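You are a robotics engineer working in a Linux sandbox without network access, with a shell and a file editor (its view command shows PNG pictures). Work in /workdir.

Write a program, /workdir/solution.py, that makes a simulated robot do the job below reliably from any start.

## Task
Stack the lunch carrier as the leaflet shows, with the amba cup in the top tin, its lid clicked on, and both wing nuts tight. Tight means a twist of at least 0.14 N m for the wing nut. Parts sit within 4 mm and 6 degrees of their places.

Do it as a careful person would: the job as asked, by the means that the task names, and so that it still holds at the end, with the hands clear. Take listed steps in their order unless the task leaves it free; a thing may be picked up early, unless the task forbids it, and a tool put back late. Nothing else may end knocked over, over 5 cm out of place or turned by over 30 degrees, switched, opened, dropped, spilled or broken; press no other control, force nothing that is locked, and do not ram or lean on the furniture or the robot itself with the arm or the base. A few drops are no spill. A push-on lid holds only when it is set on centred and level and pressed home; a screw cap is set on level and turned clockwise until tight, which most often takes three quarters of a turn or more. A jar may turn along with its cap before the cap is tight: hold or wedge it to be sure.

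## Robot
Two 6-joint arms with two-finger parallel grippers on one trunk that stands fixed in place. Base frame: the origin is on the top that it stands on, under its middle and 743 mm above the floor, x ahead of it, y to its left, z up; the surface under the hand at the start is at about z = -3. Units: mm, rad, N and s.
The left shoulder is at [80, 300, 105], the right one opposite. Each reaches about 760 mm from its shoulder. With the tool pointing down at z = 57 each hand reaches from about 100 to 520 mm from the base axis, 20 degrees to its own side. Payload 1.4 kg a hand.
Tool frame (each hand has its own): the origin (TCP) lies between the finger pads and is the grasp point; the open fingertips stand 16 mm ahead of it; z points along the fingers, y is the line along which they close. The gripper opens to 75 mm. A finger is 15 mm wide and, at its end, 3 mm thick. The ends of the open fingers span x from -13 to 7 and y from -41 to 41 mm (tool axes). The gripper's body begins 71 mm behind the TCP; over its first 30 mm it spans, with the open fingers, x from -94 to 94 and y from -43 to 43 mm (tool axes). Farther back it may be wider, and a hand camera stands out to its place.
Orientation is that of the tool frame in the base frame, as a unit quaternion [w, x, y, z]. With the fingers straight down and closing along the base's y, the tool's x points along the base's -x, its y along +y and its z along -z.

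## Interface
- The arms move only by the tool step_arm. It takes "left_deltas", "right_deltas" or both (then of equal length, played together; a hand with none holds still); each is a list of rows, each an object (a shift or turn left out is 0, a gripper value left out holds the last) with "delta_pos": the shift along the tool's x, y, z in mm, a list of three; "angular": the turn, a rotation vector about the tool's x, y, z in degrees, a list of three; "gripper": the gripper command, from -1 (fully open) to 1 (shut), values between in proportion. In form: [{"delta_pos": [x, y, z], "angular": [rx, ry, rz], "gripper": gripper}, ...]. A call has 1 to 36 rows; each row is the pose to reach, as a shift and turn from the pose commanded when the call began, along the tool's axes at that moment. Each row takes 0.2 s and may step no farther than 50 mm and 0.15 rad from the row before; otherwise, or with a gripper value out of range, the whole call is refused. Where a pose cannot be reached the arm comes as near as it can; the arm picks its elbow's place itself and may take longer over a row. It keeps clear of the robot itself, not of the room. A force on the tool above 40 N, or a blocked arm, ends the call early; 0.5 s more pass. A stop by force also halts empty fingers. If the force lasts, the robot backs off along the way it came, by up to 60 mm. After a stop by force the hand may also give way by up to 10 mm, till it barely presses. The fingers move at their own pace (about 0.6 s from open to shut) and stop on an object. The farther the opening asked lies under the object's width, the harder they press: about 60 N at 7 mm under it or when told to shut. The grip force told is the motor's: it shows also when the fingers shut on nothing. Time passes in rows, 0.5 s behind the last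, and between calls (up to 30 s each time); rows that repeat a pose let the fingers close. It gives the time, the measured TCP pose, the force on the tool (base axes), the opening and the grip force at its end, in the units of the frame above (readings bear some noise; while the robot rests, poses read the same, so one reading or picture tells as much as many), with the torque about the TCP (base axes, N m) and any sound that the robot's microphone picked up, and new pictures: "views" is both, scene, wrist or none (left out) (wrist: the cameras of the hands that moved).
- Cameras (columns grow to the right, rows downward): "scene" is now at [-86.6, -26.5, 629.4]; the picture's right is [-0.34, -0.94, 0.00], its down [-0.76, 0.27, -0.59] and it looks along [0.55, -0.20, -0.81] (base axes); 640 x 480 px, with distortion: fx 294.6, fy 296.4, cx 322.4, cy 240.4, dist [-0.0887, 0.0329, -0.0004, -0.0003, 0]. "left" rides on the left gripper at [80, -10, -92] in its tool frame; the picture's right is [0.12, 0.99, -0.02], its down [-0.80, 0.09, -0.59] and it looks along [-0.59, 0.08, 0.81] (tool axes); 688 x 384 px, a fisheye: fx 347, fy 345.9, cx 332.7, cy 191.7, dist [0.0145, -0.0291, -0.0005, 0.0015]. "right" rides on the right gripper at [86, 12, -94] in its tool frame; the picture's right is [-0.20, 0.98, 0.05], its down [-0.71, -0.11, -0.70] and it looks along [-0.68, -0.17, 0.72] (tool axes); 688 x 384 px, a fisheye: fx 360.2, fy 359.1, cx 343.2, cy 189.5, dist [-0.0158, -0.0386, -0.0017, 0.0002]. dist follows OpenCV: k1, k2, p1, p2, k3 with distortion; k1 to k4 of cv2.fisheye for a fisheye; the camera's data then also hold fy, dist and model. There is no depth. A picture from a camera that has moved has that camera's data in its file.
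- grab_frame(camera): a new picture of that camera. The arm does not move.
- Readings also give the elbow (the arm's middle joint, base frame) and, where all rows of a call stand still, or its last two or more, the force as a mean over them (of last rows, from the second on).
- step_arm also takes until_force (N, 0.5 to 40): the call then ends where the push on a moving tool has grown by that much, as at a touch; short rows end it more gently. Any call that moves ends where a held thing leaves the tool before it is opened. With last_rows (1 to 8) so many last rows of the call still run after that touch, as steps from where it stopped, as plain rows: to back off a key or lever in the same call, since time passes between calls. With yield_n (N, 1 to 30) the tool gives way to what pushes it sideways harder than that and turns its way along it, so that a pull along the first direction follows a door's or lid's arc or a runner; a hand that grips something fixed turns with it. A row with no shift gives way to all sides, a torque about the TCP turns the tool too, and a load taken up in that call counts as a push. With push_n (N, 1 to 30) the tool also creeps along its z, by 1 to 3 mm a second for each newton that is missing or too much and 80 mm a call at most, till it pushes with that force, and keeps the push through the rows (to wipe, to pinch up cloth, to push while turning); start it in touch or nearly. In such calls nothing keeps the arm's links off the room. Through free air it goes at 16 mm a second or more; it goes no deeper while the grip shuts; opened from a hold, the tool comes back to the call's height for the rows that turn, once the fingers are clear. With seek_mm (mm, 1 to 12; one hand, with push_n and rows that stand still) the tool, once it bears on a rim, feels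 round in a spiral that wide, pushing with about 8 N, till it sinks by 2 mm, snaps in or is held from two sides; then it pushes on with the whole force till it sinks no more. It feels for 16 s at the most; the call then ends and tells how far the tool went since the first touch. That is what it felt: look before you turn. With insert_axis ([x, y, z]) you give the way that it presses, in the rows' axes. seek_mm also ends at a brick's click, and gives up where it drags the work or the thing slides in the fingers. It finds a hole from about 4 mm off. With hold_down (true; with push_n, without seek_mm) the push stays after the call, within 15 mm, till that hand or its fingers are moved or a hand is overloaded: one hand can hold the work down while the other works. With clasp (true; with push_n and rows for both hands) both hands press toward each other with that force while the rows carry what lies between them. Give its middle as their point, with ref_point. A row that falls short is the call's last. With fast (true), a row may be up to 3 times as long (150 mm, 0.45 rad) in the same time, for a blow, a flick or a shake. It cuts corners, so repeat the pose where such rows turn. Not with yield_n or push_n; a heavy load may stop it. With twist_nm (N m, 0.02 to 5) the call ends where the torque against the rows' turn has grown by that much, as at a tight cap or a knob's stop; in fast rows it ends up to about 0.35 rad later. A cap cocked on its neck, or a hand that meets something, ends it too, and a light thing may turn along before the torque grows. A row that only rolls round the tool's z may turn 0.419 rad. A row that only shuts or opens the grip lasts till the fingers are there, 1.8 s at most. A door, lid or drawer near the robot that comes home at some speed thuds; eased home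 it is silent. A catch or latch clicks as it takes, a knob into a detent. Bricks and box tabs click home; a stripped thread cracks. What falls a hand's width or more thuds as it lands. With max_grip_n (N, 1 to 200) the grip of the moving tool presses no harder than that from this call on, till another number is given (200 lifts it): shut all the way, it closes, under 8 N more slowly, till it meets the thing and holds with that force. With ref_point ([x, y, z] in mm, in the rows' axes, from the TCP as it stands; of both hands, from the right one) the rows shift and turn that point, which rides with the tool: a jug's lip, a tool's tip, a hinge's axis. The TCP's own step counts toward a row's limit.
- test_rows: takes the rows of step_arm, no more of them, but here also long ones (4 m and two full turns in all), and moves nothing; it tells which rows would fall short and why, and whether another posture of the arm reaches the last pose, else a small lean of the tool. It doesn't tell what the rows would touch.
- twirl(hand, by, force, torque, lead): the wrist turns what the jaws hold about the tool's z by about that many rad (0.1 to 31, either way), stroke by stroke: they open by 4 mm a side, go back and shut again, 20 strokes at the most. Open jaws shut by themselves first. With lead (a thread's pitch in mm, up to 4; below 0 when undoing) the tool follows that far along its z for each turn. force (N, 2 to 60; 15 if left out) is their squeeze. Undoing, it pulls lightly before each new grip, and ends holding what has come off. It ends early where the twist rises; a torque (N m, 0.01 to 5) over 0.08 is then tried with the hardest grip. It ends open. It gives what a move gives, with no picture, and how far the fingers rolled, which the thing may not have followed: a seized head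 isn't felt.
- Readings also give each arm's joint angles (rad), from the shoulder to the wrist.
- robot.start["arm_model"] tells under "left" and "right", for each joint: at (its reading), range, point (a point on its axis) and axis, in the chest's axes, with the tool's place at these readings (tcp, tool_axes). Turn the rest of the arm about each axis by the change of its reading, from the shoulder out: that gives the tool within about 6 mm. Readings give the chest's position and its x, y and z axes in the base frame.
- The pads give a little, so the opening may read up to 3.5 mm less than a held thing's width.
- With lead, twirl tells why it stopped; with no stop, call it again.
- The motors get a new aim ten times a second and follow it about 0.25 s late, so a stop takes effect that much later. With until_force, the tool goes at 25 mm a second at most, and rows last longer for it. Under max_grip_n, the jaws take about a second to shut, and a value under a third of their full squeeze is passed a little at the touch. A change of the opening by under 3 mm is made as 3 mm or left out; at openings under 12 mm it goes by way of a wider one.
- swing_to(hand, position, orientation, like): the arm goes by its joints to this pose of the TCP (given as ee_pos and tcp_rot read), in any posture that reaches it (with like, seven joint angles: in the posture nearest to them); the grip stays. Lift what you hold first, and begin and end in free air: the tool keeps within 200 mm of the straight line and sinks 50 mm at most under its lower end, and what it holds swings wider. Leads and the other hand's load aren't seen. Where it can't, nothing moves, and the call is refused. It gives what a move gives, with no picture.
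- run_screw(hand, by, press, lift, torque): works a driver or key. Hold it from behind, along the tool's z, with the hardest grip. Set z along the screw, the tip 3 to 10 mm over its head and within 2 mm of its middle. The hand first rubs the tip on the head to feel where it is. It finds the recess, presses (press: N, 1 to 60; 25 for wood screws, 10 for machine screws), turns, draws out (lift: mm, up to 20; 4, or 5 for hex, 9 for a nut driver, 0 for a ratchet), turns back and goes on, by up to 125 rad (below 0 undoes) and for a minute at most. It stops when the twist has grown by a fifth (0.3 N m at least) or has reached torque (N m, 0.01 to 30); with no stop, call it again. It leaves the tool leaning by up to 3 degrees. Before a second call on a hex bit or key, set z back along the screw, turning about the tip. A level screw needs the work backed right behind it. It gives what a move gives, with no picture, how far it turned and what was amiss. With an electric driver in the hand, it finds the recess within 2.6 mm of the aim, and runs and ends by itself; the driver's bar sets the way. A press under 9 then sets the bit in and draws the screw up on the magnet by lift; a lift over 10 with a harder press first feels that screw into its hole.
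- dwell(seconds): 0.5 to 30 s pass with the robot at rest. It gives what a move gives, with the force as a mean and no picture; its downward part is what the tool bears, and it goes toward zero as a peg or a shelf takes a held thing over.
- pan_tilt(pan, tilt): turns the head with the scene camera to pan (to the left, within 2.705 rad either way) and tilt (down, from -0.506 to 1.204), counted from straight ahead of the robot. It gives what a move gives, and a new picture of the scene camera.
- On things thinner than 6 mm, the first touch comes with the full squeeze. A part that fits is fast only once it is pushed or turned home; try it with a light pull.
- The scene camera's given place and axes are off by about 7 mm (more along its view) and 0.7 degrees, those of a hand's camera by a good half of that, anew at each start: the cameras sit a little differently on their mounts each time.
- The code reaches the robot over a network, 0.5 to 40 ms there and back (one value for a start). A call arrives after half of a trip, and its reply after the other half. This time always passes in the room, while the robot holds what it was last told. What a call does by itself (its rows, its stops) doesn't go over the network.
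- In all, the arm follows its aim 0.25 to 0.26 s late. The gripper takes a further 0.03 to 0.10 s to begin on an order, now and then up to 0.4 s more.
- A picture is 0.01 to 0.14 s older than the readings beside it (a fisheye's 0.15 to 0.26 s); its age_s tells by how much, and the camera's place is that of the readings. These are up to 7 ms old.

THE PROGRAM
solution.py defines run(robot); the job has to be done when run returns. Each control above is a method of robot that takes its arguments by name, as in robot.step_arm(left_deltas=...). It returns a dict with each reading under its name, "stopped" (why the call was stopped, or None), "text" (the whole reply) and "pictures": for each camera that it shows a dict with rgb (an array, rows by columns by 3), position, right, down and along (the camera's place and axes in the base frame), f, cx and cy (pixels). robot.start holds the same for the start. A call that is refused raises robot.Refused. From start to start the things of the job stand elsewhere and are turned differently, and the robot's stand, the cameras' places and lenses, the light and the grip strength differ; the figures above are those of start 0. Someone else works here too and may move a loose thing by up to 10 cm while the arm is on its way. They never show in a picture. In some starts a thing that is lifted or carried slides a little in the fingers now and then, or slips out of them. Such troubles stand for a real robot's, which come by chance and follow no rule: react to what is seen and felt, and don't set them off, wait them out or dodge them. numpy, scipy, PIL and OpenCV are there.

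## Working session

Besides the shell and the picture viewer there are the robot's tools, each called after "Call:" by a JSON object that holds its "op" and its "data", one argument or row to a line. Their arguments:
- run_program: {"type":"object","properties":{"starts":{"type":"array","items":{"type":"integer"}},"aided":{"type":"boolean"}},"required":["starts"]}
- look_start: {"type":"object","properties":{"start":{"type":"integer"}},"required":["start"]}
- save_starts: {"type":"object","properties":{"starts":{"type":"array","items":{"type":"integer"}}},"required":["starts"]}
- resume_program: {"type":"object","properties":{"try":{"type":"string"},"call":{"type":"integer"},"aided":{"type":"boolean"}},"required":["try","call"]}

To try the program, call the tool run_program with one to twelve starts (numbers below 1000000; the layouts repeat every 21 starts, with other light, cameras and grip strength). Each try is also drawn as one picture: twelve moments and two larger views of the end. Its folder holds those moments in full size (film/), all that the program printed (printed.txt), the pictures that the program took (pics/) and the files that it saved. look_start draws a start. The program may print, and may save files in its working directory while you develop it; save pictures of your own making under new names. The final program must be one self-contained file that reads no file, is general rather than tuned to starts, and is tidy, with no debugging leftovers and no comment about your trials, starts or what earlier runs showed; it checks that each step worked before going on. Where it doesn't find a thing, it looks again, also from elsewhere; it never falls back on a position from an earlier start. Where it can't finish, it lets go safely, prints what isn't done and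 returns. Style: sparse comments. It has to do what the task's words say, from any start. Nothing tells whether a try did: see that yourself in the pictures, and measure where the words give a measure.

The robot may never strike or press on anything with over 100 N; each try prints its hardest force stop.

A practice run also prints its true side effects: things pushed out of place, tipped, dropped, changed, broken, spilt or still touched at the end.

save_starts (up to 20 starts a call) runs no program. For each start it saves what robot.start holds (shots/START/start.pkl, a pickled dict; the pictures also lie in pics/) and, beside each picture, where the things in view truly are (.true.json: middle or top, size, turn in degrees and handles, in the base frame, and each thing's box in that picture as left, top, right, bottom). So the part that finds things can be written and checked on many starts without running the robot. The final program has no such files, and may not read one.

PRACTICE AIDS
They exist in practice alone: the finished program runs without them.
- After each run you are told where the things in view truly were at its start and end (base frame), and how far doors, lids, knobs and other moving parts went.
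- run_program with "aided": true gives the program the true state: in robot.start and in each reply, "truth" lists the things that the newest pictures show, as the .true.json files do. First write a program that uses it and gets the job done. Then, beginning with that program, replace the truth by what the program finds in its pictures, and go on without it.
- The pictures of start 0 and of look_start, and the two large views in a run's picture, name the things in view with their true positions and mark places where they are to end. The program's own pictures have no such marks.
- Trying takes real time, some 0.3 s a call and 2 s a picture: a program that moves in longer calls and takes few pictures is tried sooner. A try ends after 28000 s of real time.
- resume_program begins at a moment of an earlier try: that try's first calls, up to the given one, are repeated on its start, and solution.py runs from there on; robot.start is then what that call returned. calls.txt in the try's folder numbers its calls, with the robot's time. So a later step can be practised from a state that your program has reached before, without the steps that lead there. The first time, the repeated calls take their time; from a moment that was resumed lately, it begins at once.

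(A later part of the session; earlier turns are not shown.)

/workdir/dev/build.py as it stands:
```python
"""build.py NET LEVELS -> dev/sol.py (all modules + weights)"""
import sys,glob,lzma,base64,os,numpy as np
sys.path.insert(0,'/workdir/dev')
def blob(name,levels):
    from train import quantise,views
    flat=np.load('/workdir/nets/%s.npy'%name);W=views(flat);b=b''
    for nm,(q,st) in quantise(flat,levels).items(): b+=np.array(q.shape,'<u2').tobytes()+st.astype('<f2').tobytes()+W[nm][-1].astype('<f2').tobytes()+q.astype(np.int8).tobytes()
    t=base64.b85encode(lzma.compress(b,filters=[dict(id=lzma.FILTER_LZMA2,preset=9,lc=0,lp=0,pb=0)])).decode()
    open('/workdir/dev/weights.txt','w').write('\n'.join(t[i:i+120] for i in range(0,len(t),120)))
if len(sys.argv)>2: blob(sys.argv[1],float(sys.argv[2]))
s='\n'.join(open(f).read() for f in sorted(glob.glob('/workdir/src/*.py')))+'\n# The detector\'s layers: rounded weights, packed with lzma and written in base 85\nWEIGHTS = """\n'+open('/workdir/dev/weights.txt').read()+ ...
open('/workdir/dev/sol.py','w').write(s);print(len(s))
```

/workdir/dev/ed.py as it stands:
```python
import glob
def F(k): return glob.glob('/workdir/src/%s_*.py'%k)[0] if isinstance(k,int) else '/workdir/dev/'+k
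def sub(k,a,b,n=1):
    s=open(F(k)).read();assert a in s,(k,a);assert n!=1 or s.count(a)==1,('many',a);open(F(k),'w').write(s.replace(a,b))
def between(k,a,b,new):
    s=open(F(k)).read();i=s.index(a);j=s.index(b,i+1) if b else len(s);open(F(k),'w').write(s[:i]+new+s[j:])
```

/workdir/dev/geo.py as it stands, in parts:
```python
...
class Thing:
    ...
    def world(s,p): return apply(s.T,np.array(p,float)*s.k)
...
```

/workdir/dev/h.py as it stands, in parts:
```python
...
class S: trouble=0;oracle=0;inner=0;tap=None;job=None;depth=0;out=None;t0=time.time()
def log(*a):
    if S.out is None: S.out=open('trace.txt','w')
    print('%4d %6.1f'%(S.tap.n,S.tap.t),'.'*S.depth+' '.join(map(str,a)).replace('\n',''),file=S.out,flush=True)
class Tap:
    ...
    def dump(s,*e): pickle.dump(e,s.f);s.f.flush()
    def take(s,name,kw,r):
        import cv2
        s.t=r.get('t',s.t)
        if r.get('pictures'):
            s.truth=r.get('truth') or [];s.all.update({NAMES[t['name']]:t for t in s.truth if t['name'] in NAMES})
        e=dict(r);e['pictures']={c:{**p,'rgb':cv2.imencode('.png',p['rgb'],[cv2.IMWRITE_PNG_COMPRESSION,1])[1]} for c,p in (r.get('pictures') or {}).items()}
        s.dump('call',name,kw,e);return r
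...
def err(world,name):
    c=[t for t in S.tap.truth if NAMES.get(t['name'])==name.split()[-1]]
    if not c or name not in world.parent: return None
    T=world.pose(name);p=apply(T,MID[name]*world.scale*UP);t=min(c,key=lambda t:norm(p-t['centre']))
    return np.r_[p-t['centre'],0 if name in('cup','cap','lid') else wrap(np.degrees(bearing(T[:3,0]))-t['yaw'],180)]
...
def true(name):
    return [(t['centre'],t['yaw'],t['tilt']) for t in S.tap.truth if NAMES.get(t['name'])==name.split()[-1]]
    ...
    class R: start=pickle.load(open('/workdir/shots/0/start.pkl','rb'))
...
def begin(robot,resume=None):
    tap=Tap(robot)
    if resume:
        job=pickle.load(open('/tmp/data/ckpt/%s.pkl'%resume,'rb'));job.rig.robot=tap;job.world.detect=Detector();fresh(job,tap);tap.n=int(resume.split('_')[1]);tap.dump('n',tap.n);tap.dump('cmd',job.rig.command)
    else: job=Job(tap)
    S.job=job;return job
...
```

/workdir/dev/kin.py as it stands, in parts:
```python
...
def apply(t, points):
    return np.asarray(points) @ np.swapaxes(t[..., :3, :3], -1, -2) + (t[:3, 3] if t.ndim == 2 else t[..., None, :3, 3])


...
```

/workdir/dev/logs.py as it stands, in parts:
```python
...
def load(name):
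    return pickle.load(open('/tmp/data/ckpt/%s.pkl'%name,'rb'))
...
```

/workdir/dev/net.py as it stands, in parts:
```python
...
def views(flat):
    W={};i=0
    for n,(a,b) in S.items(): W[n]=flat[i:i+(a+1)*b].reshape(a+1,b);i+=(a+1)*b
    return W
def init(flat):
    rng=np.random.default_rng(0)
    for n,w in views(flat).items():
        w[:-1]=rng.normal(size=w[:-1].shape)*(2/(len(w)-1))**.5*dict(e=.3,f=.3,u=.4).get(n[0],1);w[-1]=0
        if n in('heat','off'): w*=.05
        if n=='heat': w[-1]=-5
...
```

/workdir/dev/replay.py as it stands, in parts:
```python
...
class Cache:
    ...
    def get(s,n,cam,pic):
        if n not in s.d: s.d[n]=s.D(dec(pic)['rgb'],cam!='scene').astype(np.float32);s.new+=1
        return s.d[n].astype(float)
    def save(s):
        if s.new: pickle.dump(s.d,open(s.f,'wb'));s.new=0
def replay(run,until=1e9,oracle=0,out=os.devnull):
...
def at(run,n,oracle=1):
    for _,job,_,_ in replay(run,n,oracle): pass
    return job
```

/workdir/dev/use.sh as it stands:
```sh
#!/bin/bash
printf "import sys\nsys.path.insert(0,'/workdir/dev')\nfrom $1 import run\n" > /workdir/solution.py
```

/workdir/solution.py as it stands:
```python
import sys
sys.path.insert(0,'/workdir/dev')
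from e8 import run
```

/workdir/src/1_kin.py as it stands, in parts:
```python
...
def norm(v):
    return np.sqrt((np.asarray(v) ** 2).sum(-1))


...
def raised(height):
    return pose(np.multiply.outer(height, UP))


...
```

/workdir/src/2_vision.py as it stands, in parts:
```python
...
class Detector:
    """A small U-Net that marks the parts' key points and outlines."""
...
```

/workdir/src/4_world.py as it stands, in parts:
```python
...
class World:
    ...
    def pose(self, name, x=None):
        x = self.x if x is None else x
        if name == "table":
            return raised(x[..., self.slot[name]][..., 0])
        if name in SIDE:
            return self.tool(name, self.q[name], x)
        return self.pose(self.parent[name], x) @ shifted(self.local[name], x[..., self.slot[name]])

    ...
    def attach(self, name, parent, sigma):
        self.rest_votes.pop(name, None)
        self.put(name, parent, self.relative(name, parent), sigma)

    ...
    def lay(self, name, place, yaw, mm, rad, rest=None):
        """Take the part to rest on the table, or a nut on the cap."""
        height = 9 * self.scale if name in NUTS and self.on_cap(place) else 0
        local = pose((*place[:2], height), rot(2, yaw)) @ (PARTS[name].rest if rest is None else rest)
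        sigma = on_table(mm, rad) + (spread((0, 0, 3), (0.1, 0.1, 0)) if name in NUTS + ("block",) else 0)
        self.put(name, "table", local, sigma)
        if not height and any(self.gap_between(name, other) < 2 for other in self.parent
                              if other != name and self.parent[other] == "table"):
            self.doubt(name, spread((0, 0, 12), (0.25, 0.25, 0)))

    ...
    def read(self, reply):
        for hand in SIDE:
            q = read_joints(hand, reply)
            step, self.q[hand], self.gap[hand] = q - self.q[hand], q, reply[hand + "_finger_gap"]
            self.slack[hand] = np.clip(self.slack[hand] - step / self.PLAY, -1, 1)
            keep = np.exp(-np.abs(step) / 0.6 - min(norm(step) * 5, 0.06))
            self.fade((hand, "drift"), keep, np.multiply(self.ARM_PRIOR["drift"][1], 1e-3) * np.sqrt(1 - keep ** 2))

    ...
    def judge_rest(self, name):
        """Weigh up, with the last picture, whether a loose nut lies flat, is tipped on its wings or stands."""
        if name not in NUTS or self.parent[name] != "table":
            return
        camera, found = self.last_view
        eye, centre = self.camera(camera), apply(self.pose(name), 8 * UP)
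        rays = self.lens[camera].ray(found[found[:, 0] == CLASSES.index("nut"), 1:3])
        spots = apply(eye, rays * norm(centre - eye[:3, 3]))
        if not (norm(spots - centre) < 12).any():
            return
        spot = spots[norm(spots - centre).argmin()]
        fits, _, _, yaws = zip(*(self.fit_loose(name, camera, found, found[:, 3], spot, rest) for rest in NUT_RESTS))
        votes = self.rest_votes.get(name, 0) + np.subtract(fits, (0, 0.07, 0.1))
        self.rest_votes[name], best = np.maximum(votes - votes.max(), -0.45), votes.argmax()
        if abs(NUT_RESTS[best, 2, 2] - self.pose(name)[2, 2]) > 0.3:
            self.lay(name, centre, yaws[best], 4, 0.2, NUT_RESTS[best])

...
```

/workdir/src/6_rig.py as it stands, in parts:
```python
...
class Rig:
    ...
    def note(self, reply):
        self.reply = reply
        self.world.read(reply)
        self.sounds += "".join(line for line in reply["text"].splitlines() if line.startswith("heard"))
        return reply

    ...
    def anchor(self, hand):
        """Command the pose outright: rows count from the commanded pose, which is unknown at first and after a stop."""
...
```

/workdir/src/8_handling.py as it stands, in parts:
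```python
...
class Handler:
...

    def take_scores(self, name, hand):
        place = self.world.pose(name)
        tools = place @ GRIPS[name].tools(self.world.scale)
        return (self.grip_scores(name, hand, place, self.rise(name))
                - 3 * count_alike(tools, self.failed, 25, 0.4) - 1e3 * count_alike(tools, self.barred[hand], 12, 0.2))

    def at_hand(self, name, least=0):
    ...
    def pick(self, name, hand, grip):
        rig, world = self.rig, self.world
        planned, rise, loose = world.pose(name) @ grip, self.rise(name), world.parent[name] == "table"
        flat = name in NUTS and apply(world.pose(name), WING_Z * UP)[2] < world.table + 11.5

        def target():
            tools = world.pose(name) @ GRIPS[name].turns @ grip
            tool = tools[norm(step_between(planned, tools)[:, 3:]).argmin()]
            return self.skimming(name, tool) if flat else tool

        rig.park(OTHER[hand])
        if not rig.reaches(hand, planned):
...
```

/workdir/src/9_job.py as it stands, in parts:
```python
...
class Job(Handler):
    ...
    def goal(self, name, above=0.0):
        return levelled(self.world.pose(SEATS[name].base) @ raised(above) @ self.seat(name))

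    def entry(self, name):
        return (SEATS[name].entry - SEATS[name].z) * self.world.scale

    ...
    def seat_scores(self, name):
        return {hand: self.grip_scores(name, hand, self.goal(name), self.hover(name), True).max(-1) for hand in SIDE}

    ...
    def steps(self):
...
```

```bash
cd /workdir/dev; python3 - <<'EOF'
from ed import *
sub(4,'''        self.rest_votes.pop(name, None)
''','')
sub(4,'''        local = pose((*place[:2], height), rot(2, yaw)) @ (PARTS[name].rest if rest is None else rest)
''','''        if rest is None:
            rest, self.rest_votes[name] = PARTS[name].rest, 0
        local = pose((*place[:2], height), rot(2, yaw)) @ rest
''')
sub(4,"self.rest_votes.get(name, 0)","self.rest_votes[name]")
EOF
python3 build.py; cat > t_rest2.py <<'EOF'
from replay import *
np.set_printoptions(precision=1,suppress=True,linewidth=160)
job=at('042.297',695,0);w=job.world;name='nut'
for nm in NUTS:
  later=job.seat_scores(nm);fair=max(s.max() for s in later.values())-5;later={h:np.where(s>fair,s,-1e3) for h,s in later.items()}
  print(nm,{h:np.nonzero(later[h]>0)[0] for h in SIDE})
for xy in((321,-232),(400,-400),(580,-560),(250,-150),(400,300)):
  for yaw in (0,.8,1.6,2.4):
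    w.lay(name,np.array(xy),yaw,2,.1,NUT_RESTS[2]);later=job.seat_scores(name)
    fair=max(s.max() for s in later.values())-5;later={h:np.where(s>fair,s,-1e3) for h,s in later.items()}
    T={h:job.take_scores(name,h) for h in SIDE}
    class Stop(Exception):pass
    def pick(n,h,g): raise Stop('pick %s dip %.2f'%(h,-(w.pose(n)@g)[2,2]))
    job.pick=pick
    def drag(n): raise Stop('drag')
    job.drag=drag
    try: job.take(name,later)
    except (Stop,Trouble) as e: print(xy,yaw,[round(T[h].max()) for h in SIDE],'direct',[round((T[h]+later[h][:,None]).max()) for h in SIDE],e)
EOF
timeout 500 python3 t_rest2.py
```

```text
419554
nut {'left': array([ 2,  3,  4,  5,  6,  7,  8,  9, 10, 11, 12, 13]), 'right': array([ 2,  3,  4,  5,  6,  7,  8,  9, 10, 11, 12, 13, 14, 24, 27, 28])}
second nut {'left': array([ 2,  3,  4,  5,  6,  7,  8,  9, 10, 11, 12, 13]), 'right': array([ 4,  5,  7,  8,  9, 10, 11])}
(321, -232) 0 [20, 30] direct [51, 57] pick right dip 0.70
(321, -232) 0.8 [20, 30] direct [51, 57] pick right dip 0.70
(321, -232) 1.6 [-979, 28] direct [-949, 54] pick right dip 0.83
(321, -232) 2.4 [-979, 29] direct [-968, 54] pick right dip 0.83
(400, -400) 0 [-1000, 30] direct [-968, 57] pick right dip 0.70
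(400, -400) 0.8 [-1000, 28] direct [-968, 54] pick right dip 0.83
(400, -400) 1.6 [-1000, 28] direct [-968, 54] pick right dip 0.83
(400, -400) 2.4 [-1000, 30] direct [-968, 57] pick right dip 0.70
(580, -560) 0 [-1000, 27] direct [-968, 53] pick right dip 0.70
(580, -560) 0.8 [-1000, 23] direct [-968, 54] pick right dip 0.83
(580, -560) 1.6 [-1000, 18] direct [-968, 48] pick right dip 0.83
(580, -560) 2.4 [-1000, -981] direct [-968, -967] drag
(250, -150) 0 [28, 30] direct [54, 57] pick right dip 0.70
(250, -150) 0.8 [28, 30] direct [54, 57] pick right dip 0.70
(250, -150) 1.6 [26, 30] direct [54, 54] pick right dip 0.70
(250, -150) 2.4 [30, 29] direct [54, 53] pick left dip 0.83
(400, 300) 0 [30, -975] direct [53, -942] pick left dip 0.83
(400, 300) 0.8 [28, -981] direct [54, -967] pick left dip 0.83
(400, 300) 1.6 [28, -980] direct [54, -967] pick left dip 0.83
(400, 300) 2.4 [28, -975] direct [53, -942] pick left dip 0.83
```

```bash
cd /workdir/dev; tail -2 ../train_f.log; cat e8.py; sed -n 136,160p h.py | cut -c1-240; cat evalnet.py | head -30; grep -n -E "^ *(684|685|686|687) " ../runs/042_start297/calls.txt | cut -c1-150
```

```text
0.94 step 24040 heat 0.501 curve 0.252 pt 1.96 cv 0.80
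0.98 step 24776 heat 0.496 curve 0.247 pt 1.96 cv 0.79
from h import *
flag=lambda n:os.path.exists('/tmp/data/'+n)
def extra(job,hand):
    with job.world.supposing(): job.rig.look(hand)
def collecting():
    study,pick=Job.study,Handler.pick;U=np.random.default_rng().uniform;done={}
    def more(s,name,hand,target,**k):
        done[name]=done.get(name,0)+1;e=s.entry(name);eyes=[]
        for _ in range((5 if name in NUTS else 1 if name in('cup','cap','lid') else 2)*(done[name]<2+(name in NUTS))):
            tools=np.array([target(z) for z in(e+4,s.hover(name))])@s.world.relative(hand,name);el=U(.1,.5 if name in NUTS else 1.1)
            p=min(apply(target(e+9),s.guides(name)),key=lambda g:norm(g-arm_base(OTHER[hand])));s.watch(hand,p,tools,(el,el+.15),eyes[-1:]);extra(s,OTHER[hand]);eyes.append(p-s.world.camera(OTHER[hand])[:3,3])
        return study(s,name,hand,target,**k)
    def round_about(s,name,hand,grip):
        if name in SMALL and (name,) not in done:
            done[name,]=1;s.rig.park(OTHER[hand]);sights=[]
            for _ in range(6 if name in NUTS else 3):
                el=U(.5,1.3);p=s.world.pose(name)[:3,3]
                with suppress(NoWay): s.rig.go_and_see(hand,p,U(120,230),(el,el+.15),sights[-2:]);extra(s,hand);sights.append(p-s.world.camera(hand)[:3,3])
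        return pick(s,name,hand,grip)
    Job.study,Handler.pick=more,round_about
@guarded
def run(robot):
    S.oracle=flag('ORACLE');job=begin(robot);w=job.world;quick=flag('QUICK')
    if flag('COLLECT'): collecting()
    for text,action in job.steps():
        if quick and 'tight' in text: continue
        name=getattr(action,'args',['frame'])[0]
        S.focus=(name,'frame');S.trouble=0;action();checkpoint(job);log('DONE',text,true(name),true('frame'));print('%s%d%s'%(name[:2],S.tap.n,'!'*S.trouble),*(set(PARTS)-set(w.parent) if 'finding' in text else ()),end=' ')
    tap=Tap(robot)
    if resume:
        job=pickle.load(open('/tmp/data/ckpt/%s.pkl'%resume,'rb'));job.rig.robot=tap;job.world.detect=Detector();fresh(job,tap);tap.n=int(resume.split('_')[1]);tap.dump('n',tap.n);tap.dump('cmd',job.rig.command)
    else: job=Job(tap)
    S.job=job;return job
def guarded(f):
    def run(robot):
        try: f(robot)
        except Exception: print(*[l for l in traceback.format_exc().split("\n") if l and not l.startswith("    ")][-4:],sep="\n")
        print('calls',S.tap.n,'cpu %.0f real %.0f'%(time.process_time(),time.time()-S.t0))
    return run
"""evalnet.py [NET...] : recall, false positives and error on /tmp/data/held"""
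from logs import *
from net import views
fs=sorted(glob.glob('/tmp/data/held/*.lab'))
for name in sys.argv[1:] or ['-']:
    D=Detector()
    if name!='-': D.layers=[(w[:-1],w[-1]) for w in views(np.load('/workdir/nets/%s.npy'%name)).values()]
    R=np.zeros((2,21,4))
    for f in fs:
        K,_=pickle.load(open(f,'rb'));im=np.load(f[:-3]+'npy');sc=int(im.shape[1]==640);F=D(im,not sc);F=F[(F[:,0]<21)&(F[:,3]>.3)]
        for k in K[(K[:,3]>.35)&(K[:,1:3]>2).all(1)&(K[:,1:3]<np.array(im.shape[1::-1])-2).all(1)]:
            d=norm(F[F[:,0]==k[0],1:3]-k[1:3]).min(initial=99);hit=d<max(4,.3*k[4]);R[sc,int(k[0])]+=1,hit,0,d*hit
        for d in F: m=(K[:,0]==d[0]);R[sc,int(d[0]),2]+=not(norm(K[m,1:3]-d[1:3])<np.maximum(8,.6*K[m,4])).any()
    for sc in(0,1): print(name,'hs'[sc],' '.join('%s%d/%d/%.1f'%(c[:5],100*r[1]/r[0],r[2],r[3]/max(r[1],1)) for c,r in zip(CLASSES,R[sc]) if r[0]),'ALL %.1f/%d/%.2f'%(100*R[sc,:,1].sum()/R[sc,:,0].sum(),R[sc,:,2].sum(),R[sc,:,3].sum()/R[sc,:,1].sum()))
684:684 884.7 s swing_to
685:685 885.4 s swing_to
686:686 886.6 s step_arm
687:687 888.3 s step_arm
```

```bash
cd /workdir/dev; pgrep -f train.py; ls -la ../nets | tail -5; (timeout 500 python3 evalnet.py e_q & timeout 500 python3 evalnet.py f_ema; wait)
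```

```text
drwxr-xr-x 9 agent agent    4096 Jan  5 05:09 ..
-rw-r--r-- 1 agent agent 1333616 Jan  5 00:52 e_q.npy
-rw-r--r-- 1 agent agent 1333616 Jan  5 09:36 f.npy
-rw-r--r-- 1 agent agent 1333616 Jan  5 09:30 f_ema.npy
-rw-r--r-- 1 agent agent 1333616 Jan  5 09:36 f_raw.npy
f_ema h red83/1/4.1 green58/1/5.2 blue76/0/4.4 cream90/0/5.9 ear86/57/1.6 tip80/117/1.5 foot91/17/1.2 frame52/4/4.0 knob76/9/3.6 eye69/79/1.6 gripe85/21/1.5 grip91/6/3.7 cup83/0/2.2 cap94/1/1.7 well90/0/4.5 nut96/27/1.0 wing89/107/1.0 hub93/34/1.6 finge94/32/1.1 block45/26/4.3 ALL 84.9/623/1.81
f_ema s red96/0/1.8 green93/0/1.8 blue98/0/1.4 cream88/2/1.2 ear95/38/0.7 tip89/16/1.2 foot98/4/0.7 frame82/0/1.6 knob89/3/1.3 eye63/33/1.0 gripe76/28/1.2 grip78/4/2.1 cup93/1/0.8 cap100/0/0.6 well97/0/1.0 nut98/3/0.6 wing80/14/1.1 hub91/1/2.4 block76/9/1.4 ALL 89.3/192/1.07
e_q h red17/0/3.3 green26/1/7.7 blue11/0/3.0 cream61/0/7.1 ear79/63/1.8 tip62/59/1.4 foot89/26/1.5 frame43/4/6.8 knob55/11/4.1 eye65/66/1.5 gripe85/24/1.3 grip82/1/3.5 cup78/1/2.2 cap93/1/2.0 well69/0/4.7 nut96/23/1.2 wing88/137/1.0 hub84/50/1.7 finge93/37/0.4 block46/41/3.7 ALL 77.2/706/1.68
e_q s red85/0/1.1 green93/0/1.5 blue90/0/1.0 cream90/0/1.4 ear96/20/0.7 tip92/12/1.2 foot99/3/0.7 frame85/1/2.4 knob89/0/1.2 eye67/28/0.7 gripe78/25/1.0 grip80/3/2.0 cup97/0/0.9 cap98/0/0.7 well97/0/1.1 nut99/3/0.5 wing81/21/0.8 hub95/7/1.9 block79/5/1.2 ALL 90.4/260/0.97
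```

```bash
cd /workdir/dev; grep -n "save\|argv\|ema" train.py | cut -c1-220; sed -n 1,30p build.py | cut -c1-200; (timeout 500 python3 evalnet.py f & timeout 500 python3 evalnet.py -; wait)
```

```text
76:    flat,mom,var=[np.frombuffer(a,F4) for a in arrs];loc=flat.copy();net=Net(loc,BN);feed=Feed([i,int(t0)],real);g=np.zeros(SIZE,F4);D=views(g);W=views(flat);M=views(mom);V=views(var);acc=np.zeros(8);step=0;last=time.
92:        if i==0: ema+=(flat-ema)/min(step,700)
93:        if i==0 and time.time()>last+EVERY: last=time.time();np.save('/workdir/nets/'+name+'_ema',ema);print('%.2f step %d heat %.3f curve %.3f pt %.2f cv %.2f'%(x,step,*(acc[::2]/acc[1::2])),flush=True);acc[:]=0;np.s
94:    if i==0: np.save('/workdir/nets/'+name+'_raw',flat);np.save('/workdir/nets/'+name,net.folded() if BN else flat)
96:    name,start,secs,lr,real,procs=sys.argv[1:7];levels=float(sys.argv[7]) if len(sys.argv)>7 else 0
"""build.py NET LEVELS -> dev/sol.py (all modules + weights)"""
import sys,glob,lzma,base64,os,numpy as np
sys.path.insert(0,'/workdir/dev')
def blob(name,levels):
    from train import quantise,views
    flat=np.load('/workdir/nets/%s.npy'%name);W=views(flat);b=b''
    for nm,(q,st) in quantise(flat,levels).items(): b+=np.array(q.shape,'<u2').tobytes()+st.astype('<f2').tobytes()+W[nm][-1].astype('<f2').tobytes()+q.astype(np.int8).tobytes()
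    t=base64.b85encode(lzma.compress(b,filters=[dict(id=lzma.FILTER_LZMA2,preset=9,lc=0,lp=0,pb=0)])).decode()
    open('/workdir/dev/weights.txt','w').write('\n'.join(t[i:i+120] for i in range(0,len(t),120)))
if len(sys.argv)>2: blob(sys.argv[1],float(sys.argv[2]))
s='\n'.join(open(f).read() for f in sorted(glob.glob('/workdir/src/*.py')))+'\n# The detector\'s layers: rounded weights, packed with lzma and written in base 85\nWEIGHTS = """\n'+open('/workdir/dev/w
open('/workdir/dev/sol.py','w').write(s);print(len(s))
- h red17/0/3.3 green26/1/7.7 blue11/0/3.0 cream61/0/7.1 ear79/63/1.8 tip62/59/1.4 foot89/26/1.5 frame43/4/6.8 knob55/11/4.1 eye65/66/1.5 gripe85/24/1.3 grip82/1/3.5 cup78/1/2.2 cap93/1/2.0 well69/0/4.7 nut96/23/1.2 wing88/137/1.0 hub84/50/1.7 finge93/37/0.4 block46/41/3.7 ALL 77.2/706/1.68
- s red85/0/1.1 green93/0/1.5 blue90/0/1.0 cream90/0/1.4 ear96/20/0.7 tip92/12/1.2 foot99/3/0.7 frame85/1/2.4 knob89/0/1.2 eye67/28/0.7 gripe78/25/1.0 grip80/3/2.0 cup97/0/0.9 cap98/0/0.7 well97/0/1.1 nut99/3/0.5 wing81/21/0.8 hub95/7/1.9 block79/5/1.2 ALL 90.4/260/0.97
f h red83/1/4.0 green59/3/4.9 blue75/0/4.5 cream90/0/5.9 ear86/51/1.6 tip79/115/1.5 foot91/13/1.2 frame50/4/4.1 knob76/9/3.6 eye70/82/1.6 gripe85/24/1.5 grip91/5/3.8 cup83/0/2.2 cap94/0/1.7 well93/0/4.5 nut96/24/1.1 wing90/114/1.1 hub93/31/1.6 finge94/34/1.1 block44/26/4.3 ALL 85.0/619/1.81
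f s red96/0/1.8 green93/0/1.8 blue98/0/1.5 cream88/2/1.1 ear95/36/0.7 tip90/19/1.2 foot98/4/0.7 frame82/0/1.6 knob89/3/1.3 eye64/37/0.9 gripe78/28/1.2 grip78/3/2.1 cup93/1/0.8 cap100/0/0.6 well97/0/1.0 nut98/3/0.6 wing79/14/1.2 hub91/1/2.4 block77/10/1.4 ALL 89.5/191/1.08
```

```bash
cd /workdir/dev; cp weights.txt weights_e.txt; sed -n 74,100p train.py | cut -c1-420; timeout 400 python3 - <<'EOF'
from logs import *
from net import views
np.set_printoptions(precision=2,suppress=True,linewidth=160)
fs=sorted(glob.glob('/tmp/data/held/*.lab'))[::3]
for name in ('e_q','f'):
    D=Detector();D.layers=[(w[:-1],w[-1]) for w in views(np.load('/workdir/nets/%s.npy'%name)).values()];E={}
    for f in fs:
        K,_=pickle.load(open(f,'rb'));im=np.load(f[:-3]+'npy');sc=int(im.shape[1]==640);F=D(im,not sc);F=F[(F[:,0]<21)&(F[:,3]>.3)]
        for k in K[K[:,3]>.35]:
            d=F[F[:,0]==k[0],1:3]-k[1:3]
            if len(d) and norm(d).min()<4: E.setdefault((sc,CLASSES[int(k[0])]),[]).append(d[norm(d).argmin()])
    print(name,*('%s%s %s±%s'%(*k,np.mean(v,0),np.std(v,0)) for k,v in E.items() if k[1] in('finger','wing','tip','ear','hub','nut')),sep='\n  ')
EOF
```

```text
    return out
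def work(i,arrs,name,secs,lr0,real,t0,levels):
    flat,mom,var=[np.frombuffer(a,F4) for a in arrs];loc=flat.copy();net=Net(loc,BN);feed=Feed([i,int(t0)],real);g=np.zeros(SIZE,F4);D=views(g);W=views(flat);M=views(mom);V=views(var);acc=np.zeros(8);step=0;last=time.time();gn=None;ema=flat.copy()
    while (x:=(time.time()-t0)/secs)<1:
        loc[:]=flat;g[:]=0;B=4 if x<.6 else 7
        if levels:
            for nm,(q,st) in quantise(loc,levels).items(): net.W[nm][:-1]=q*st
        for _ in range(B*4//MB):
            im,t,w,O=zip(*[feed.get() for _ in range(MB)]);o=net.forward(np.stack(im));t=np.concatenate(t);w=np.concatenate(w);O=np.concatenate([a+[k*n*n,0,0,0,0] for k,a in enumerate(O)])
            p=1/(1+np.exp(-np.clip(o,-20,20)));e=p-t;dh=w*e*(np.abs(e)+.08)*F4(2.5);cell,cls=O[:,0].astype(int),O[:,1].astype(int);y=net.offsets(cell,cls)
            er=y[:,:2]*3-O[:,2:4];r=np.sqrt((er*er).sum(1)+.02);b=np.exp(np.clip(y[:,2],-3,3));ww=O[:,4]/np.clip(b,.35,3)**.5
            do=np.c_[ww[:,None]*er/r[:,None]*1.5,O[:,4]*np.clip(1-r/b,-4,1)*.4];net.backward(dh,cell,cls,(OW*do).astype(F4),D);pt=cls<NP;l=w*e*e
            acc+=[l[:,:NP].sum(),(w*t*t)[:,:NP].sum(),l[:,NP:].sum(),(w*t*t)[:,NP:].sum(),(r*O[:,4])[pt].sum(),O[pt,4].sum(),r[~pt].sum(),(~pt).sum()]
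        step+=1;g/=B;nr=np.linalg.norm(g);gn=nr if gn is None else .97*gn+.03*min(nr,3*gn);g*=min(1,1.5*gn/nr)/gn;lr=lr0*min(1,step/100,(1-x)/.7+.01);mom*=.93;mom+=.07*g;var*=.99;var+=.01*g*g
        for nm,w in W.items():
            ad=M[nm]/(np.sqrt(V[nm]/(1-.99**(2*step)))+1e-8)
            if MH or nm not in('heat','off'): ad[:-1]=ns(.93*M[nm][:-1]+.07*D[nm][:-1])*(.2*max(w.shape)**.5)
            w[:-1]*=1-lr*(WD if nm not in("heat","off","h") else WD/5);ad[-1]*=2 if BN else .5;ad*=HL if nm in('heat','off','h') else 1;w-=F4(lr)*ad
        if i==0: ema+=(flat-ema)/min(step,700)
        if i==0 and time.time()>last+EVERY: last=time.time();np.save('/workdir/nets/'+name+'_ema',ema);print('%.2f step %d heat %.3f curve %.3f pt %.2f cv %.2f'%(x,step,*(acc[::2]/acc[1::2])),flush=True);acc[:]=0;np.save('/workdir/nets/'+name+'_raw',flat);np.save('/workdir/nets/'+name,net.folded() if BN else flat)
    if i==0: np.save('/workdir/nets/'+name+'_raw',flat);np.save('/workdir/nets/'+name,net.folded() if BN else flat)
if __name__=='__main__':
    name,start,secs,lr,real,procs=sys.argv[1:7];levels=float(sys.argv[7]) if len(sys.argv)>7 else 0
    arrs=[mp.RawArray('f',SIZE) for _ in range(3)];flat=np.frombuffer(arrs[0],F4)
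    if start=='-': init(flat)
    else: flat[:]=np.load('/workdir/nets/%s.npy'%start)
    P=[mp.Process(target=work,args=(i,arrs,name,float(secs),float(lr),float(real),time.time(),levels)) for i in range(int(procs))]
e_q
  1ear [-0.34  0.31]±[0.61 0.48]
  1nut [-0.04 -0.01]±[0.4 0.4]
  1hub [-0.84 -0.41]±[1.28 1.14]
  1wing [0.32 0.14]±[0.78 0.47]
  0ear [ 0.38 -0.15]±[1.39 1.15]
  0nut [0.16 0.08]±[0.97 0.92]
  0hub [ 0.38 -0.18]±[1.24 1.37]
  0wing [-0.22  0.04]±[0.94 0.77]
  0tip [-0.07 -0.06]±[1.23 1.26]
  0finger [0.06 0.04]±[0.36 0.31]
  1tip [0.24 0.43]±[0.97 0.8 ]
f
  1ear [0.01 0.07]±[0.62 0.54]
  1nut [0.17 0.14]±[0.48 0.47]
  1hub [-1.02 -1.07]±[1.42 1.29]
  1wing [0.12 0.37]±[0.92 0.74]
  0ear [0.03 0.18]±[1.24 1.18]
  0nut [ 0.11 -0.12]±[0.9  0.83]
  0hub [0.15 0.12]±[1.26 1.28]
  0wing [ 0.08 -0.08]±[0.93 0.87]
  0tip [-0.23 -0.05]±[1.18 1.19]
  0finger [-0.77 -0.07]±[0.54 0.66]
  1tip [0.13 0.38]±[0.8  0.94]
```

```bash
cd /workdir/dev; (OMP_NUM_THREADS=1 OPENBLAS_NUM_THREADS=1 nohup nice python3 train.py f_q f 1800 1e-4 0.8 2 12 > ../train_fq.log 2>&1 &); cat ../src/6_rig.py; grep -n "cmd" *.py | cut -c1-140 | head
```

```text
# Moving the arms

def parked(hand):
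    return pose((250, 480 * SIDE[hand], 230), aim(0.75 * SIDE[hand], 0.6))


def lifted(hand):
    return pose((320, 300 * SIDE[hand], 290), aim(0, 1.0))


def as_rows(start, tools):
    steps = step_between(pose(), inv(start) @ tools)
    return [{"delta_pos": step[:3].tolist(), "angular": np.degrees(step[3:]).tolist()} for step in steps]


class Rig:
    FRICTION = np.array([4, 13, 14, 14, 13, 12]) * 1e-3
    STIFFNESS = np.array([80, 80, 80, 13, 10, 10.0])
    JUMP = np.array([2.5, 3.5, 2.5, 2.2, 2.2, 3]) * 1e-3
    SUBSETS = (np.arange(64)[:, None] >> np.arange(6)) & 1

    def __init__(self, robot):
        self.robot, self.world, self.reply = robot, World(robot.start), robot.start
        self.space = Space(self.world)
        self.command = {hand: fk(hand, self.world.q[hand]) for hand in SIDE}
        self.lead = {hand: np.outer((-1, 1), self.FRICTION) for hand in SIDE}
        self.adrift, self.sounds = set(SIDE), ""

    def note(self, reply):
        self.reply = reply
        self.world.read(reply)
        self.sounds += "".join(line for line in reply["text"].splitlines() if line.startswith("heard"))
        return reply

    def heard(self, *words):
        return any(word in self.sounds for word in words)

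    def look(self, *cameras):
        """Take pictures; tells how much of each part they showed."""
        views = [self.world.see(camera, self.robot.grab_frame(camera=camera)["pictures"][camera]) for camera in cameras]
        return {name: sum(view[name] for view in views) for name in PARTS}

    def gaze(self, pan, tilt):
        reply = self.robot.pan_tilt(pan=float(np.clip(pan, -2.7, 2.7)), tilt=float(np.clip(tilt, 0.3, 1.2)))
        return self.world.see("scene", self.note(reply)["pictures"]["scene"])

    def face(self, point):
        way = point - self.world.head[:3, 3]
        return self.gaze(bearing(way), np.arctan2(-way[2], norm(way[:2])))

    def anchor(self, hand):
        """Command the pose outright: rows count from the commanded pose, which is unknown at first and after a stop."""
        q = self.world.q[hand]
        tool = self.command[hand] = fk(hand, q - self.sag(hand, q))
        orientation = np.roll(Rotation.from_matrix(tool[:3, :3]).as_quat(), 1)
        self.adrift.add(hand)
        with suppress(self.robot.Refused):
            if not self.note(self.robot.swing_to(hand=hand, position=tool[:3, 3].tolist(), orientation=orientation.tolist(),
                                                 like=list(self.reply[hand + "_joint angles"])))["stopped"]:
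                self.adrift.remove(hand)

    def sag(self, hand, q):
        return gravity(hand, q, self.world.load(hand))[1] / self.STIFFNESS

    def send(self, hand, postures, gap=None, **options):
        tools = [self.command[hand]]
        if np.isnan(postures).any():
            raise Trouble("out of reach")
        for tool in fk(hand, np.clip(postures, JOINT_LOW + 0.01, JOINT_HIGH - 0.01)):
            tools += [*straight(tools[-1], tool, 48, 0.145)]
        for first in range(1, len(tools), 36):
            part = np.array(tools[first:first + 36])
            rows = as_rows(self.command[hand], part)
            if gap is not None:
                rows[0]["gripper"] = float(np.clip(1 - 2 * gap / OPEN, -1, 1))
            reply = self.note(self.robot.step_arm(**{hand + "_deltas": rows}, **options))
            self.command[hand] = part[-1]
            if reply["stopped"] or "out of reach" in reply["text"]:
                for side in SIDE:
                    self.anchor(side)
                raise Trouble(reply["stopped"] or "the %s arm fell short" % hand)
        return self.reply

    def follow(self, hand, postures, rest=2, learn=False, **options):
        """Pass through these readings, commanding each joint ahead by what its friction takes."""
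        start, lead = self.world.q[hand], self.lead[hand]
        way, reached = np.zeros(postures.shape), start
        for i, posture in enumerate(postures):
            way[i] = np.sign(posture - reached) * (np.abs(posture - reached) > 0.0015)
            reached = np.where(way[i] != 0, posture, reached)
        commands = postures - self.sag(hand, postures) + lead.mean(0) + way * (lead[1] - lead[0]) / 2
        reply = self.send(hand, np.vstack([commands] + [commands[-1]] * rest), **options)
        if learn:
            short = np.clip(postures[-1] - self.world.q[hand], -0.012, 0.012)
            stuck = np.abs(self.world.q[hand] - start) < 0.3 * np.abs(postures[-1] - start)
            short = np.where(stuck & (way[-1] != 0), way[-1] * np.maximum(np.abs(short), 0.004), short)
            lead += short * np.where(way[-1] == [[-1], [1]], 0.6, 0.25 * (way[-1] != 0))
            lead.clip(np.outer((-2.3, -0.3), self.FRICTION), np.outer((0.3, 2.3), self.FRICTION), lead)
        return reply

    def past_slack(self, hand, postures):
        """The readings that bring the links where these would without the gears' play."""
        world = self.world
        steps = postures - world.q[hand]
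        play = np.maximum(world.x[world.slot[hand, "play"]], 0)
        return postures + play * (world.slack[hand] * np.abs(np.clip(steps / 0.002, -1, 1)) + np.clip(steps / 0.002, -1, 1))

    def slide(self, hand, tool, mm=12, rad=0.07, learn=False, start=None):
        postures = self.world.joints(hand, straight(self.world.pose(hand) if start is None else start, tool, mm, rad))
        if joint_room(postures).min() < -0.02:
            raise NoWay("out of reach")
        return self.follow(hand, self.past_slack(hand, postures), learn=learn)

    def nudge(self, hand, step, point, tolerance):
        """Make a small step about the point with as few joints as will do, since each one moves by jerks."""
        if norm(step[:3]) > 25:
            raise Trouble("things lie otherwise than expected")
        q = self.world.q[hand]
        jac, wish = self.world.jacobian(hand, point) / tolerance[:, None], step / tolerance
        used = jac * self.SUBSETS[:, None]
        moves = np.linalg.solve(used.swapaxes(1, 2) @ used + 100 * np.eye(6), (wish @ used)[..., None])[..., 0]
        cost = norm(wish - moves @ jac.T) ** 2 + self.SUBSETS @ (norm(jac.T) * self.JUMP) ** 2
        move = moves[1 + cost[1:].argmin()]
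        move = np.sign(move) * np.clip(np.abs(move), 0.002, 0.1)
        return self.follow(hand, self.past_slack(hand, q + move[None]), learn=True)

    def push(self, hand, force):
        """Bear on what the fingertips touch, by commanding each joint beyond it as far as its stiffness needs."""
        q = self.world.q[hand]
        torques = jacobian(hand, q, apply(fk(hand, q), 16 * UP))[:3].T @ force / 1e3
        goal = q + torques / self.STIFFNESS + np.tanh(torques / self.STIFFNESS / 0.02) * self.FRICTION
        return self.send(hand, np.vstack([np.linspace(ik(hand, self.command[hand]), goal, 4)[1:], goal, goal]))

    def travel(self, hand, tool, gap=None, rest=3, **options):
        pace, postures = 0.7 if self.world.held(hand) else 1.0, []
        for leg in self.space.route(hand, self.world.joints(hand, tool), gap, **options):
            tools = fk(hand, leg)
            steps = step_between(tools[:-1], tools[1:])
            rows = np.max([norm(steps[:, :3]) / 42, norm(steps[:, 3:]) / 0.13,
                           np.abs(np.diff(leg, axis=0)).max(-1) / 0.16], 0).cumsum() / pace
            marks = np.r_[np.arange(1, rows[-1] - 0.5), max(rows[-1] - 0.3, rows[-1] / 2), rows[-1]]
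            postures += zip(*(np.interp(marks, np.r_[0, rows], joint) for joint in leg.T))
        self.follow(hand, np.array(postures), rest, gap=gap)
        if hand in self.adrift:
            self.anchor(hand)

    def go_and_see(self, hand, point, *view):
        for tool in islice(self.space.viewpoints(hand, point, *view), 4):
            with suppress(NoWay):
                return self.travel(hand, tool, OPEN)
        raise NoWay("no place to look from")

    def jaws(self, hand, gap, **options):
        self.send(hand, ik(hand, self.command[hand])[None].repeat(2, 0), gap, **options)
        return self.world.gap[hand]

    def withdraw(self, hand, direction, distance=40):
        """Go straight that way, as far as there is room."""
        tool = self.world.pose(hand)
        path = straight(tool, pose(direction * max(distance, 0)) @ tool, 5, 1)
        clear = self.space.fits(hand, path, -0.01, cargo=False)
        count = np.argmin([*(clear > np.clip(clear[0], -50, 4) - 6), False])
        if count:
            self.slide(hand, path[count - 1])

    def reaches(self, hand, tool):
        """Ask the robot, which knows its own body best, about a pose a little nearer to it."""
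        tool = fk(hand, self.world.joints(hand, tool))
        ways = TRUNK[:, :3] - tool[:3, 3]
        way = ways[(norm(ways) - TRUNK[:, 3]).argmin()]
        rows = as_rows(self.command[hand], pose(9 * way / norm(way)) @ tool[None])
        return "no clear posture" not in self.robot.test_rows(**{hand + "_deltas": rows})["text"]

    def park(self, hand):
        if norm((parked(hand) - self.world.pose(hand))[:3, 3]) > 40:
            self.travel(hand, parked(hand), rest=1)

    def park_both(self):
        with suppress(Trouble):
            self.park("left")
        self.park("right")
        self.park("left")

a2.py:13:        rows.append([(ik(h,S[i]['cmd'][h])-q0)[j]*1e3,(q-q0)[j]*1e3,np.median(r[m])+(q-q0)[j]*1e3,np.abs(np.delete(q-q0,j)).max()*1
a2.py:15:    for n,r in zip(['cmd ','read','true','oth '],np.array(rows).T): print(n,' '.join('%5.1f'%v for v in r))
a3.py:10:            e=l['cmd'][-1]-l['q']
armfit.py:18:    q=np.array([S[i]['q'][h] for i in I]);cmd=np.array([ik(h,S[i]['cmd'][h]) for i in I])
armfit.py:20:    return dict(q=q,cmd=cmd,M=M[0],T=f['T'][I],info=np.array([f['info'][i] for i in I]),I=I,Ms=M)
armfit.py:26:        F=dict(c=np.ones_like(q),g=g,sg=np.tanh(g/.05),d=np.clip((D[h]['cmd']-q)/.012,-1,1),lin=q,s=np.sin(q),co=np.cos(q))
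devlib.py:19:        s.cmd={h:fk(h,read_joints(h,robot.start)) for h in SIDE};s.q={};s.grip={h:-1 for h in SIDE}
devlib.py:28:            s.shots.append(dict(cam=c,pic=pic,q=dict(s.q),gap={h:s.last[h+'_finger_gap'] for h in SIDE},truth=tr,cmd=dict(s.cmd
devlib.py:82:        P=[];A=s.cmd[h]
devlib.py:90:                D=inv(s.cmd[h])@T
```

```bash
cd /workdir/dev; cat > mkck.py <<'EOF'
from replay import *
run,n=sys.argv[1],int(sys.argv[2]);job=at(run,n,0);job.rig.robot=job.world.detect=None;job.rig.reply=None
pickle.dump(job,open('/tmp/data/ckpt/%s_%d.pkl'%(run,n),'wb'));print(job.world.parent)
EOF
cat > e9.py <<'EOF'
from h import *
@guarded
def run(robot):
    ck,*names=open('/tmp/data/RESUME').read().strip().split(',')
    S.oracle=0;job=begin(robot,ck);job.rig.note(robot.start)
    for h in SIDE: job.rig.anchor(h)
    for text,action in job.steps():
        if text not in names: continue
        name=action.args[0];S.focus=(name,'frame');S.trouble=0;action();log('DONE',text,true(name));print('%s%d%s'%(name[:2],S.tap.n,'!'*S.trouble),end=' ')
EOF
(timeout 400 python3 mkck.py 042.297 692 & timeout 400 python3 mkck.py 042.311 686; wait); ./use.sh e9; echo "042.297_692,fitting the nut,fitting the second nut" > /tmp/data/RESUME; awk '$1>=679 && $1<=689' ../runs/042_start311/trace.txt | grep -E "locate|confirm" | cut -c1-80
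```

```text
{'frame': 'table', 'red': 'frame', 'green': 'frame', 'cream': 'frame', 'cup': 'cream', 'nut': 'frame', 'blue': 'frame', 'cap': 'cup', 'lid': 'cream', 'handle': 'frame', 'second nut': 'table', 'block': 'table'}
{'frame': 'table', 'red': 'frame', 'green': 'frame', 'cream': 'frame', 'cup': 'cream', 'cap': 'cup', 'lid': 'cream', 'handle': 'frame', 'nut': 'table', 'second nut': 'table', 'block': 'table', 'blue': 'frame'}
 686  861.1 .locate second nut stopped in row 6 (right hand): the held 
 687  863.6 ..confirm second nut
```

Call:
{"op": "resume_program", "data": {
  "try": "042_start297",
  "call": 692,
  "aided": true
}}

```text
start 297: the program ran to its end; ended at 1223 s after 214 calls; force stops 0; side effects: none; picture: runs/043_start297/film.png
truly, at the start (base frame, mm): carrier frame middle [440.0, -236.0, 98.0], turned -106.0 degrees; red stew tin middle [460.0, -409.0, 13.0], turned 99.0 degrees; green dolma tin middle [384.0, -39.0, 13.0], turned -110.0 degrees; blue rice tin middle [472.0, 162.0, 13.0], turned 23.0 degrees; cream salad tin middle [138.0, 70.0, 13.0], turned -75.0 degrees; amba cup middle [347.0, -517.0, 4.0], turned 157.0 degrees; steel carrier lid middle [250.0, -122.0, 6.0], turned -96.0 degrees; carrier handle middle [244.0, -325.0, 16.0], turned 107.0 degrees; yellow cup lid middle [655.0, -697.0, -4.0], turned 33.0 degrees; wing nut middle [622.0, -646.0, -3.0], turned 176.0 degrees; wing nut middle [625.0, -437.0, -3.0], turned 27.0 degrees; peg block middle [504.0, -576.0, 12.0], turned -53.0 degrees
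truly, at the end (base frame, mm): carrier frame middle [314.0, 76.0, 98.0], turned -87.0 degrees; red stew tin middle [314.0, 76.0, 19.0], turned -87.0 degrees; green dolma tin middle [314.0, 76.0, 60.0], turned -86.0 degrees; blue rice tin middle [315.0, 75.0, 101.0], turned 93.0 degrees; cream salad tin middle [314.0, 75.0, 141.0], turned -86.0 degrees; steel carrier lid middle [314.0, 75.0, 172.0], turned -51.0 degrees; carrier handle middle [314.0, 75.0, 212.0], turned 93.0 degrees; wing nut middle [311.0, 141.0, 208.0], turned 105.0 degrees; wing nut middle [318.0, 10.0, 208.0], turned -45.0 degrees
nu755 se906!!! calls 906 cpu 62 real 1092
```

```bash
cd /workdir/dev; grep -E "^ *[0-9]+ +[0-9.]+ \.*(pick|drag|stage|lower|search|engage|RELAY|JUMP|TROUBLE)" ../runs/043_start297/trace.txt | cut -c1-130 | head -50; python3 picks.py 43; cat ../train_fq.log | tail -2
```

```text
 697  907.5 ....RELAY nut [ 324.5 -231.2] 1.0
 697  907.5 ...pick nut right T[ 0.  7. 25.]/89
 724  944.5 ...engage nut right fn 0
 759  986.2 ....RELAY second nut [ 550.3 -704.3] 6.123233995736766e-17
 759  986.2 ...stage second nut {}
 759  986.2 .....pick second nut right T[ 8.  9. 13.]/-45
 764  996.5 ......RELAY second nut [ 552.3 -707.3] -0.4694715627858909
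 764  996.5 ......TROUBLE the second nut lies otherwise than expected
 772 1013.0 ...stage second nut {}
 772 1013.0 ....drag second nut
 789 1038.8 ...stage second nut {}
 789 1038.8 .....pick second nut right T[ 6. 11.  7.]/-31
 792 1048.3 ......RELAY second nut [ 505.2 -656.8] -0.4694715627858909
 792 1048.3 ......TROUBLE the second nut lies otherwise than expected
 800 1064.1 ...stage second nut {}
 800 1064.1 ....drag second nut
 812 1087.7 ...stage second nut {}
 812 1087.7 .....pick second nut right T[ 0. 12. 18.]/-90
 817 1096.0 ......RELAY second nut [ 450.8 -610.2] -0.4694715627858909
 817 1096.0 ......TROUBLE the second nut lies otherwise than expected
 825 1111.0 ....RELAY second nut [ 455.1 -611. ] 6.123233995736766e-17
 825 1111.0 ...stage second nut {}
 825 1111.0 .....pick second nut right T[ 0. 12. 18.]/-90
 841 1129.1 .....lower second nut right T[ 302. -342.   -1.]/168
 851 1142.2 ...pick second nut right T[ 0. 12. 17.]/89
 884 1205.1 ...engage second nut right fn 0
297@708 dip0.81 xz-0.6 w[ 1.0 -0.2 13.1] wz14.4 low8.1 tilt2/0 gap29.4 after[ 1.6 13.4]
297@837 dip0.90 xz-0.4 w[ 5.6 -0.4 18.0] wz4.9 low5.9 tilt104/118 gap29.4 after[ 3.8 13.0]
297@863 dip0.98 xz+0.2 w[-0.1  0.2 17.3] wz6.1 low5.6 tilt92/90 gap29.4 after[-1.2 14.6]
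0.53 step 2625 heat 0.506 curve 0.252 pt 2.00 cv 0.81
0.67 step 3100 heat 0.495 curve 0.251 pt 1.97 cv 0.81
```

```bash
cd /workdir/dev; python3 - <<'EOF'
from ed import *
sub(8,'''        place = self.world.pose(name)
        tools = place @ GRIPS[name].tools(self.world.scale)
        return (self.grip_scores''','''        place = self.world.pose(name)
        if name in NUTS:
            place = raised(max(6.5 - self.wing_height(name), 0)) @ place
        tools = place @ GRIPS[name].tools(self.world.scale)
        return (self.grip_scores''')
sub(8,"flat = name in NUTS and apply(world.pose(name), WING_Z * UP)[2] < world.table + 11.5","flat = name in NUTS and self.wing_height(name) < 11.5")
sub(8,'''    def take_scores(self''','''    def wing_height(self, name):
        return apply(self.world.pose(name), WING_Z * UP)[2] - self.world.table

    def take_scores(self''')
EOF
python3 build.py; grep -n -A8 "^def err" h.py | cut -c1-220 | head -14
cat > cmpnet.py <<'EOF'
import replay as R
from replay import *
from net import views
run,net=sys.argv[1:3]
if net!='-':
    R.TAG=net;init=Detector.__init__
    def new(s): init(s);s.layers=[(w[:-1],w[-1]) for w in views(np.load('/workdir/nets/%s.npy'%net)).values()]
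    Detector.__init__=new
o=[]
for n,job,e,seen in replay(run,800):
    w=job.world
    for name,p in w.parent.items():
        if p in SIDE and name in SEATS and SEATS[name].base in w.parent and norm((w.pose(name)-job.goal(name,job.entry(name)+4))[:3,3])<8:
            a,b=h.err(w,name),h.err(w,SEATS[name].base)
            if a is not None and b is not None: o.append((n,list(SEATS).index(name),*(a-b)[:3],seen[name],e[1]==p))
np.save('/tmp/data/cmp_%s_%s.npy'%(run,net),o)
EOF
sleep 420; tail -1 ../train_fq.log; pgrep -f train.py
```

```text
419734
36:def err(world,name):
37-    c=[t for t in S.tap.truth if NAMES.get(t['name'])==name.split()[-1]]
38-    if not c or name not in world.parent: return None
39-    T=world.pose(name);p=apply(T,MID[name]*world.scale*UP);t=min(c,key=lambda t:norm(p-t['centre']))
40-    return np.r_[p-t['centre'],0 if name in('cup','cap','lid') else wrap(np.degrees(bearing(T[:3,0]))-t['yaw'],180)]
41:def errs(world,names=None): return ' '.join('%s%s'%(n,err(world,n)) for n in names or world.parent if err(world,n) is not None)
42-def true(name):
43-    return [(t['centre'],t['yaw'],t['tilt']) for t in S.tap.truth if NAMES.get(t['name'])==name.split()[-1]]
44-def short(a):
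45-    if isinstance(a,np.ndarray):
46-        if a.shape==(4,4): return 'T%s/%d'%(a[:3,3].round(),np.degrees(bearing(a[:3,0])))
47-        return str(a) if a.size<=6 else 'A%s'%(a.shape,)
48-    if isinstance(a,dict): return '{}'
49-    if isinstance(a,(tuple,list)): return '('+','.join(map(short,a))+')'
0.80 step 3526 heat 0.490 curve 0.247 pt 1.97 cv 0.81
12188
12200
12201
```

```bash
cd /workdir/dev; while pgrep -f "train.py f_q" >/dev/null; do sleep 5; done; export OMP_NUM_THREADS=1 OPENBLAS_NUM_THREADS=1; for r in 042.296 042.298 042.300 042.302 042.304 042.309 042.313 042.314 041.273 041.280; do echo $r -; echo $r f_q; done | xargs -P2 -L1 python3 cmpnet.py 2>&1 | tail; python3 evalnet.py f_q
```

```text
Still running in the background as job /tmp/bash_jobs.1000/8d8985ab6130 (pid 12549).
```

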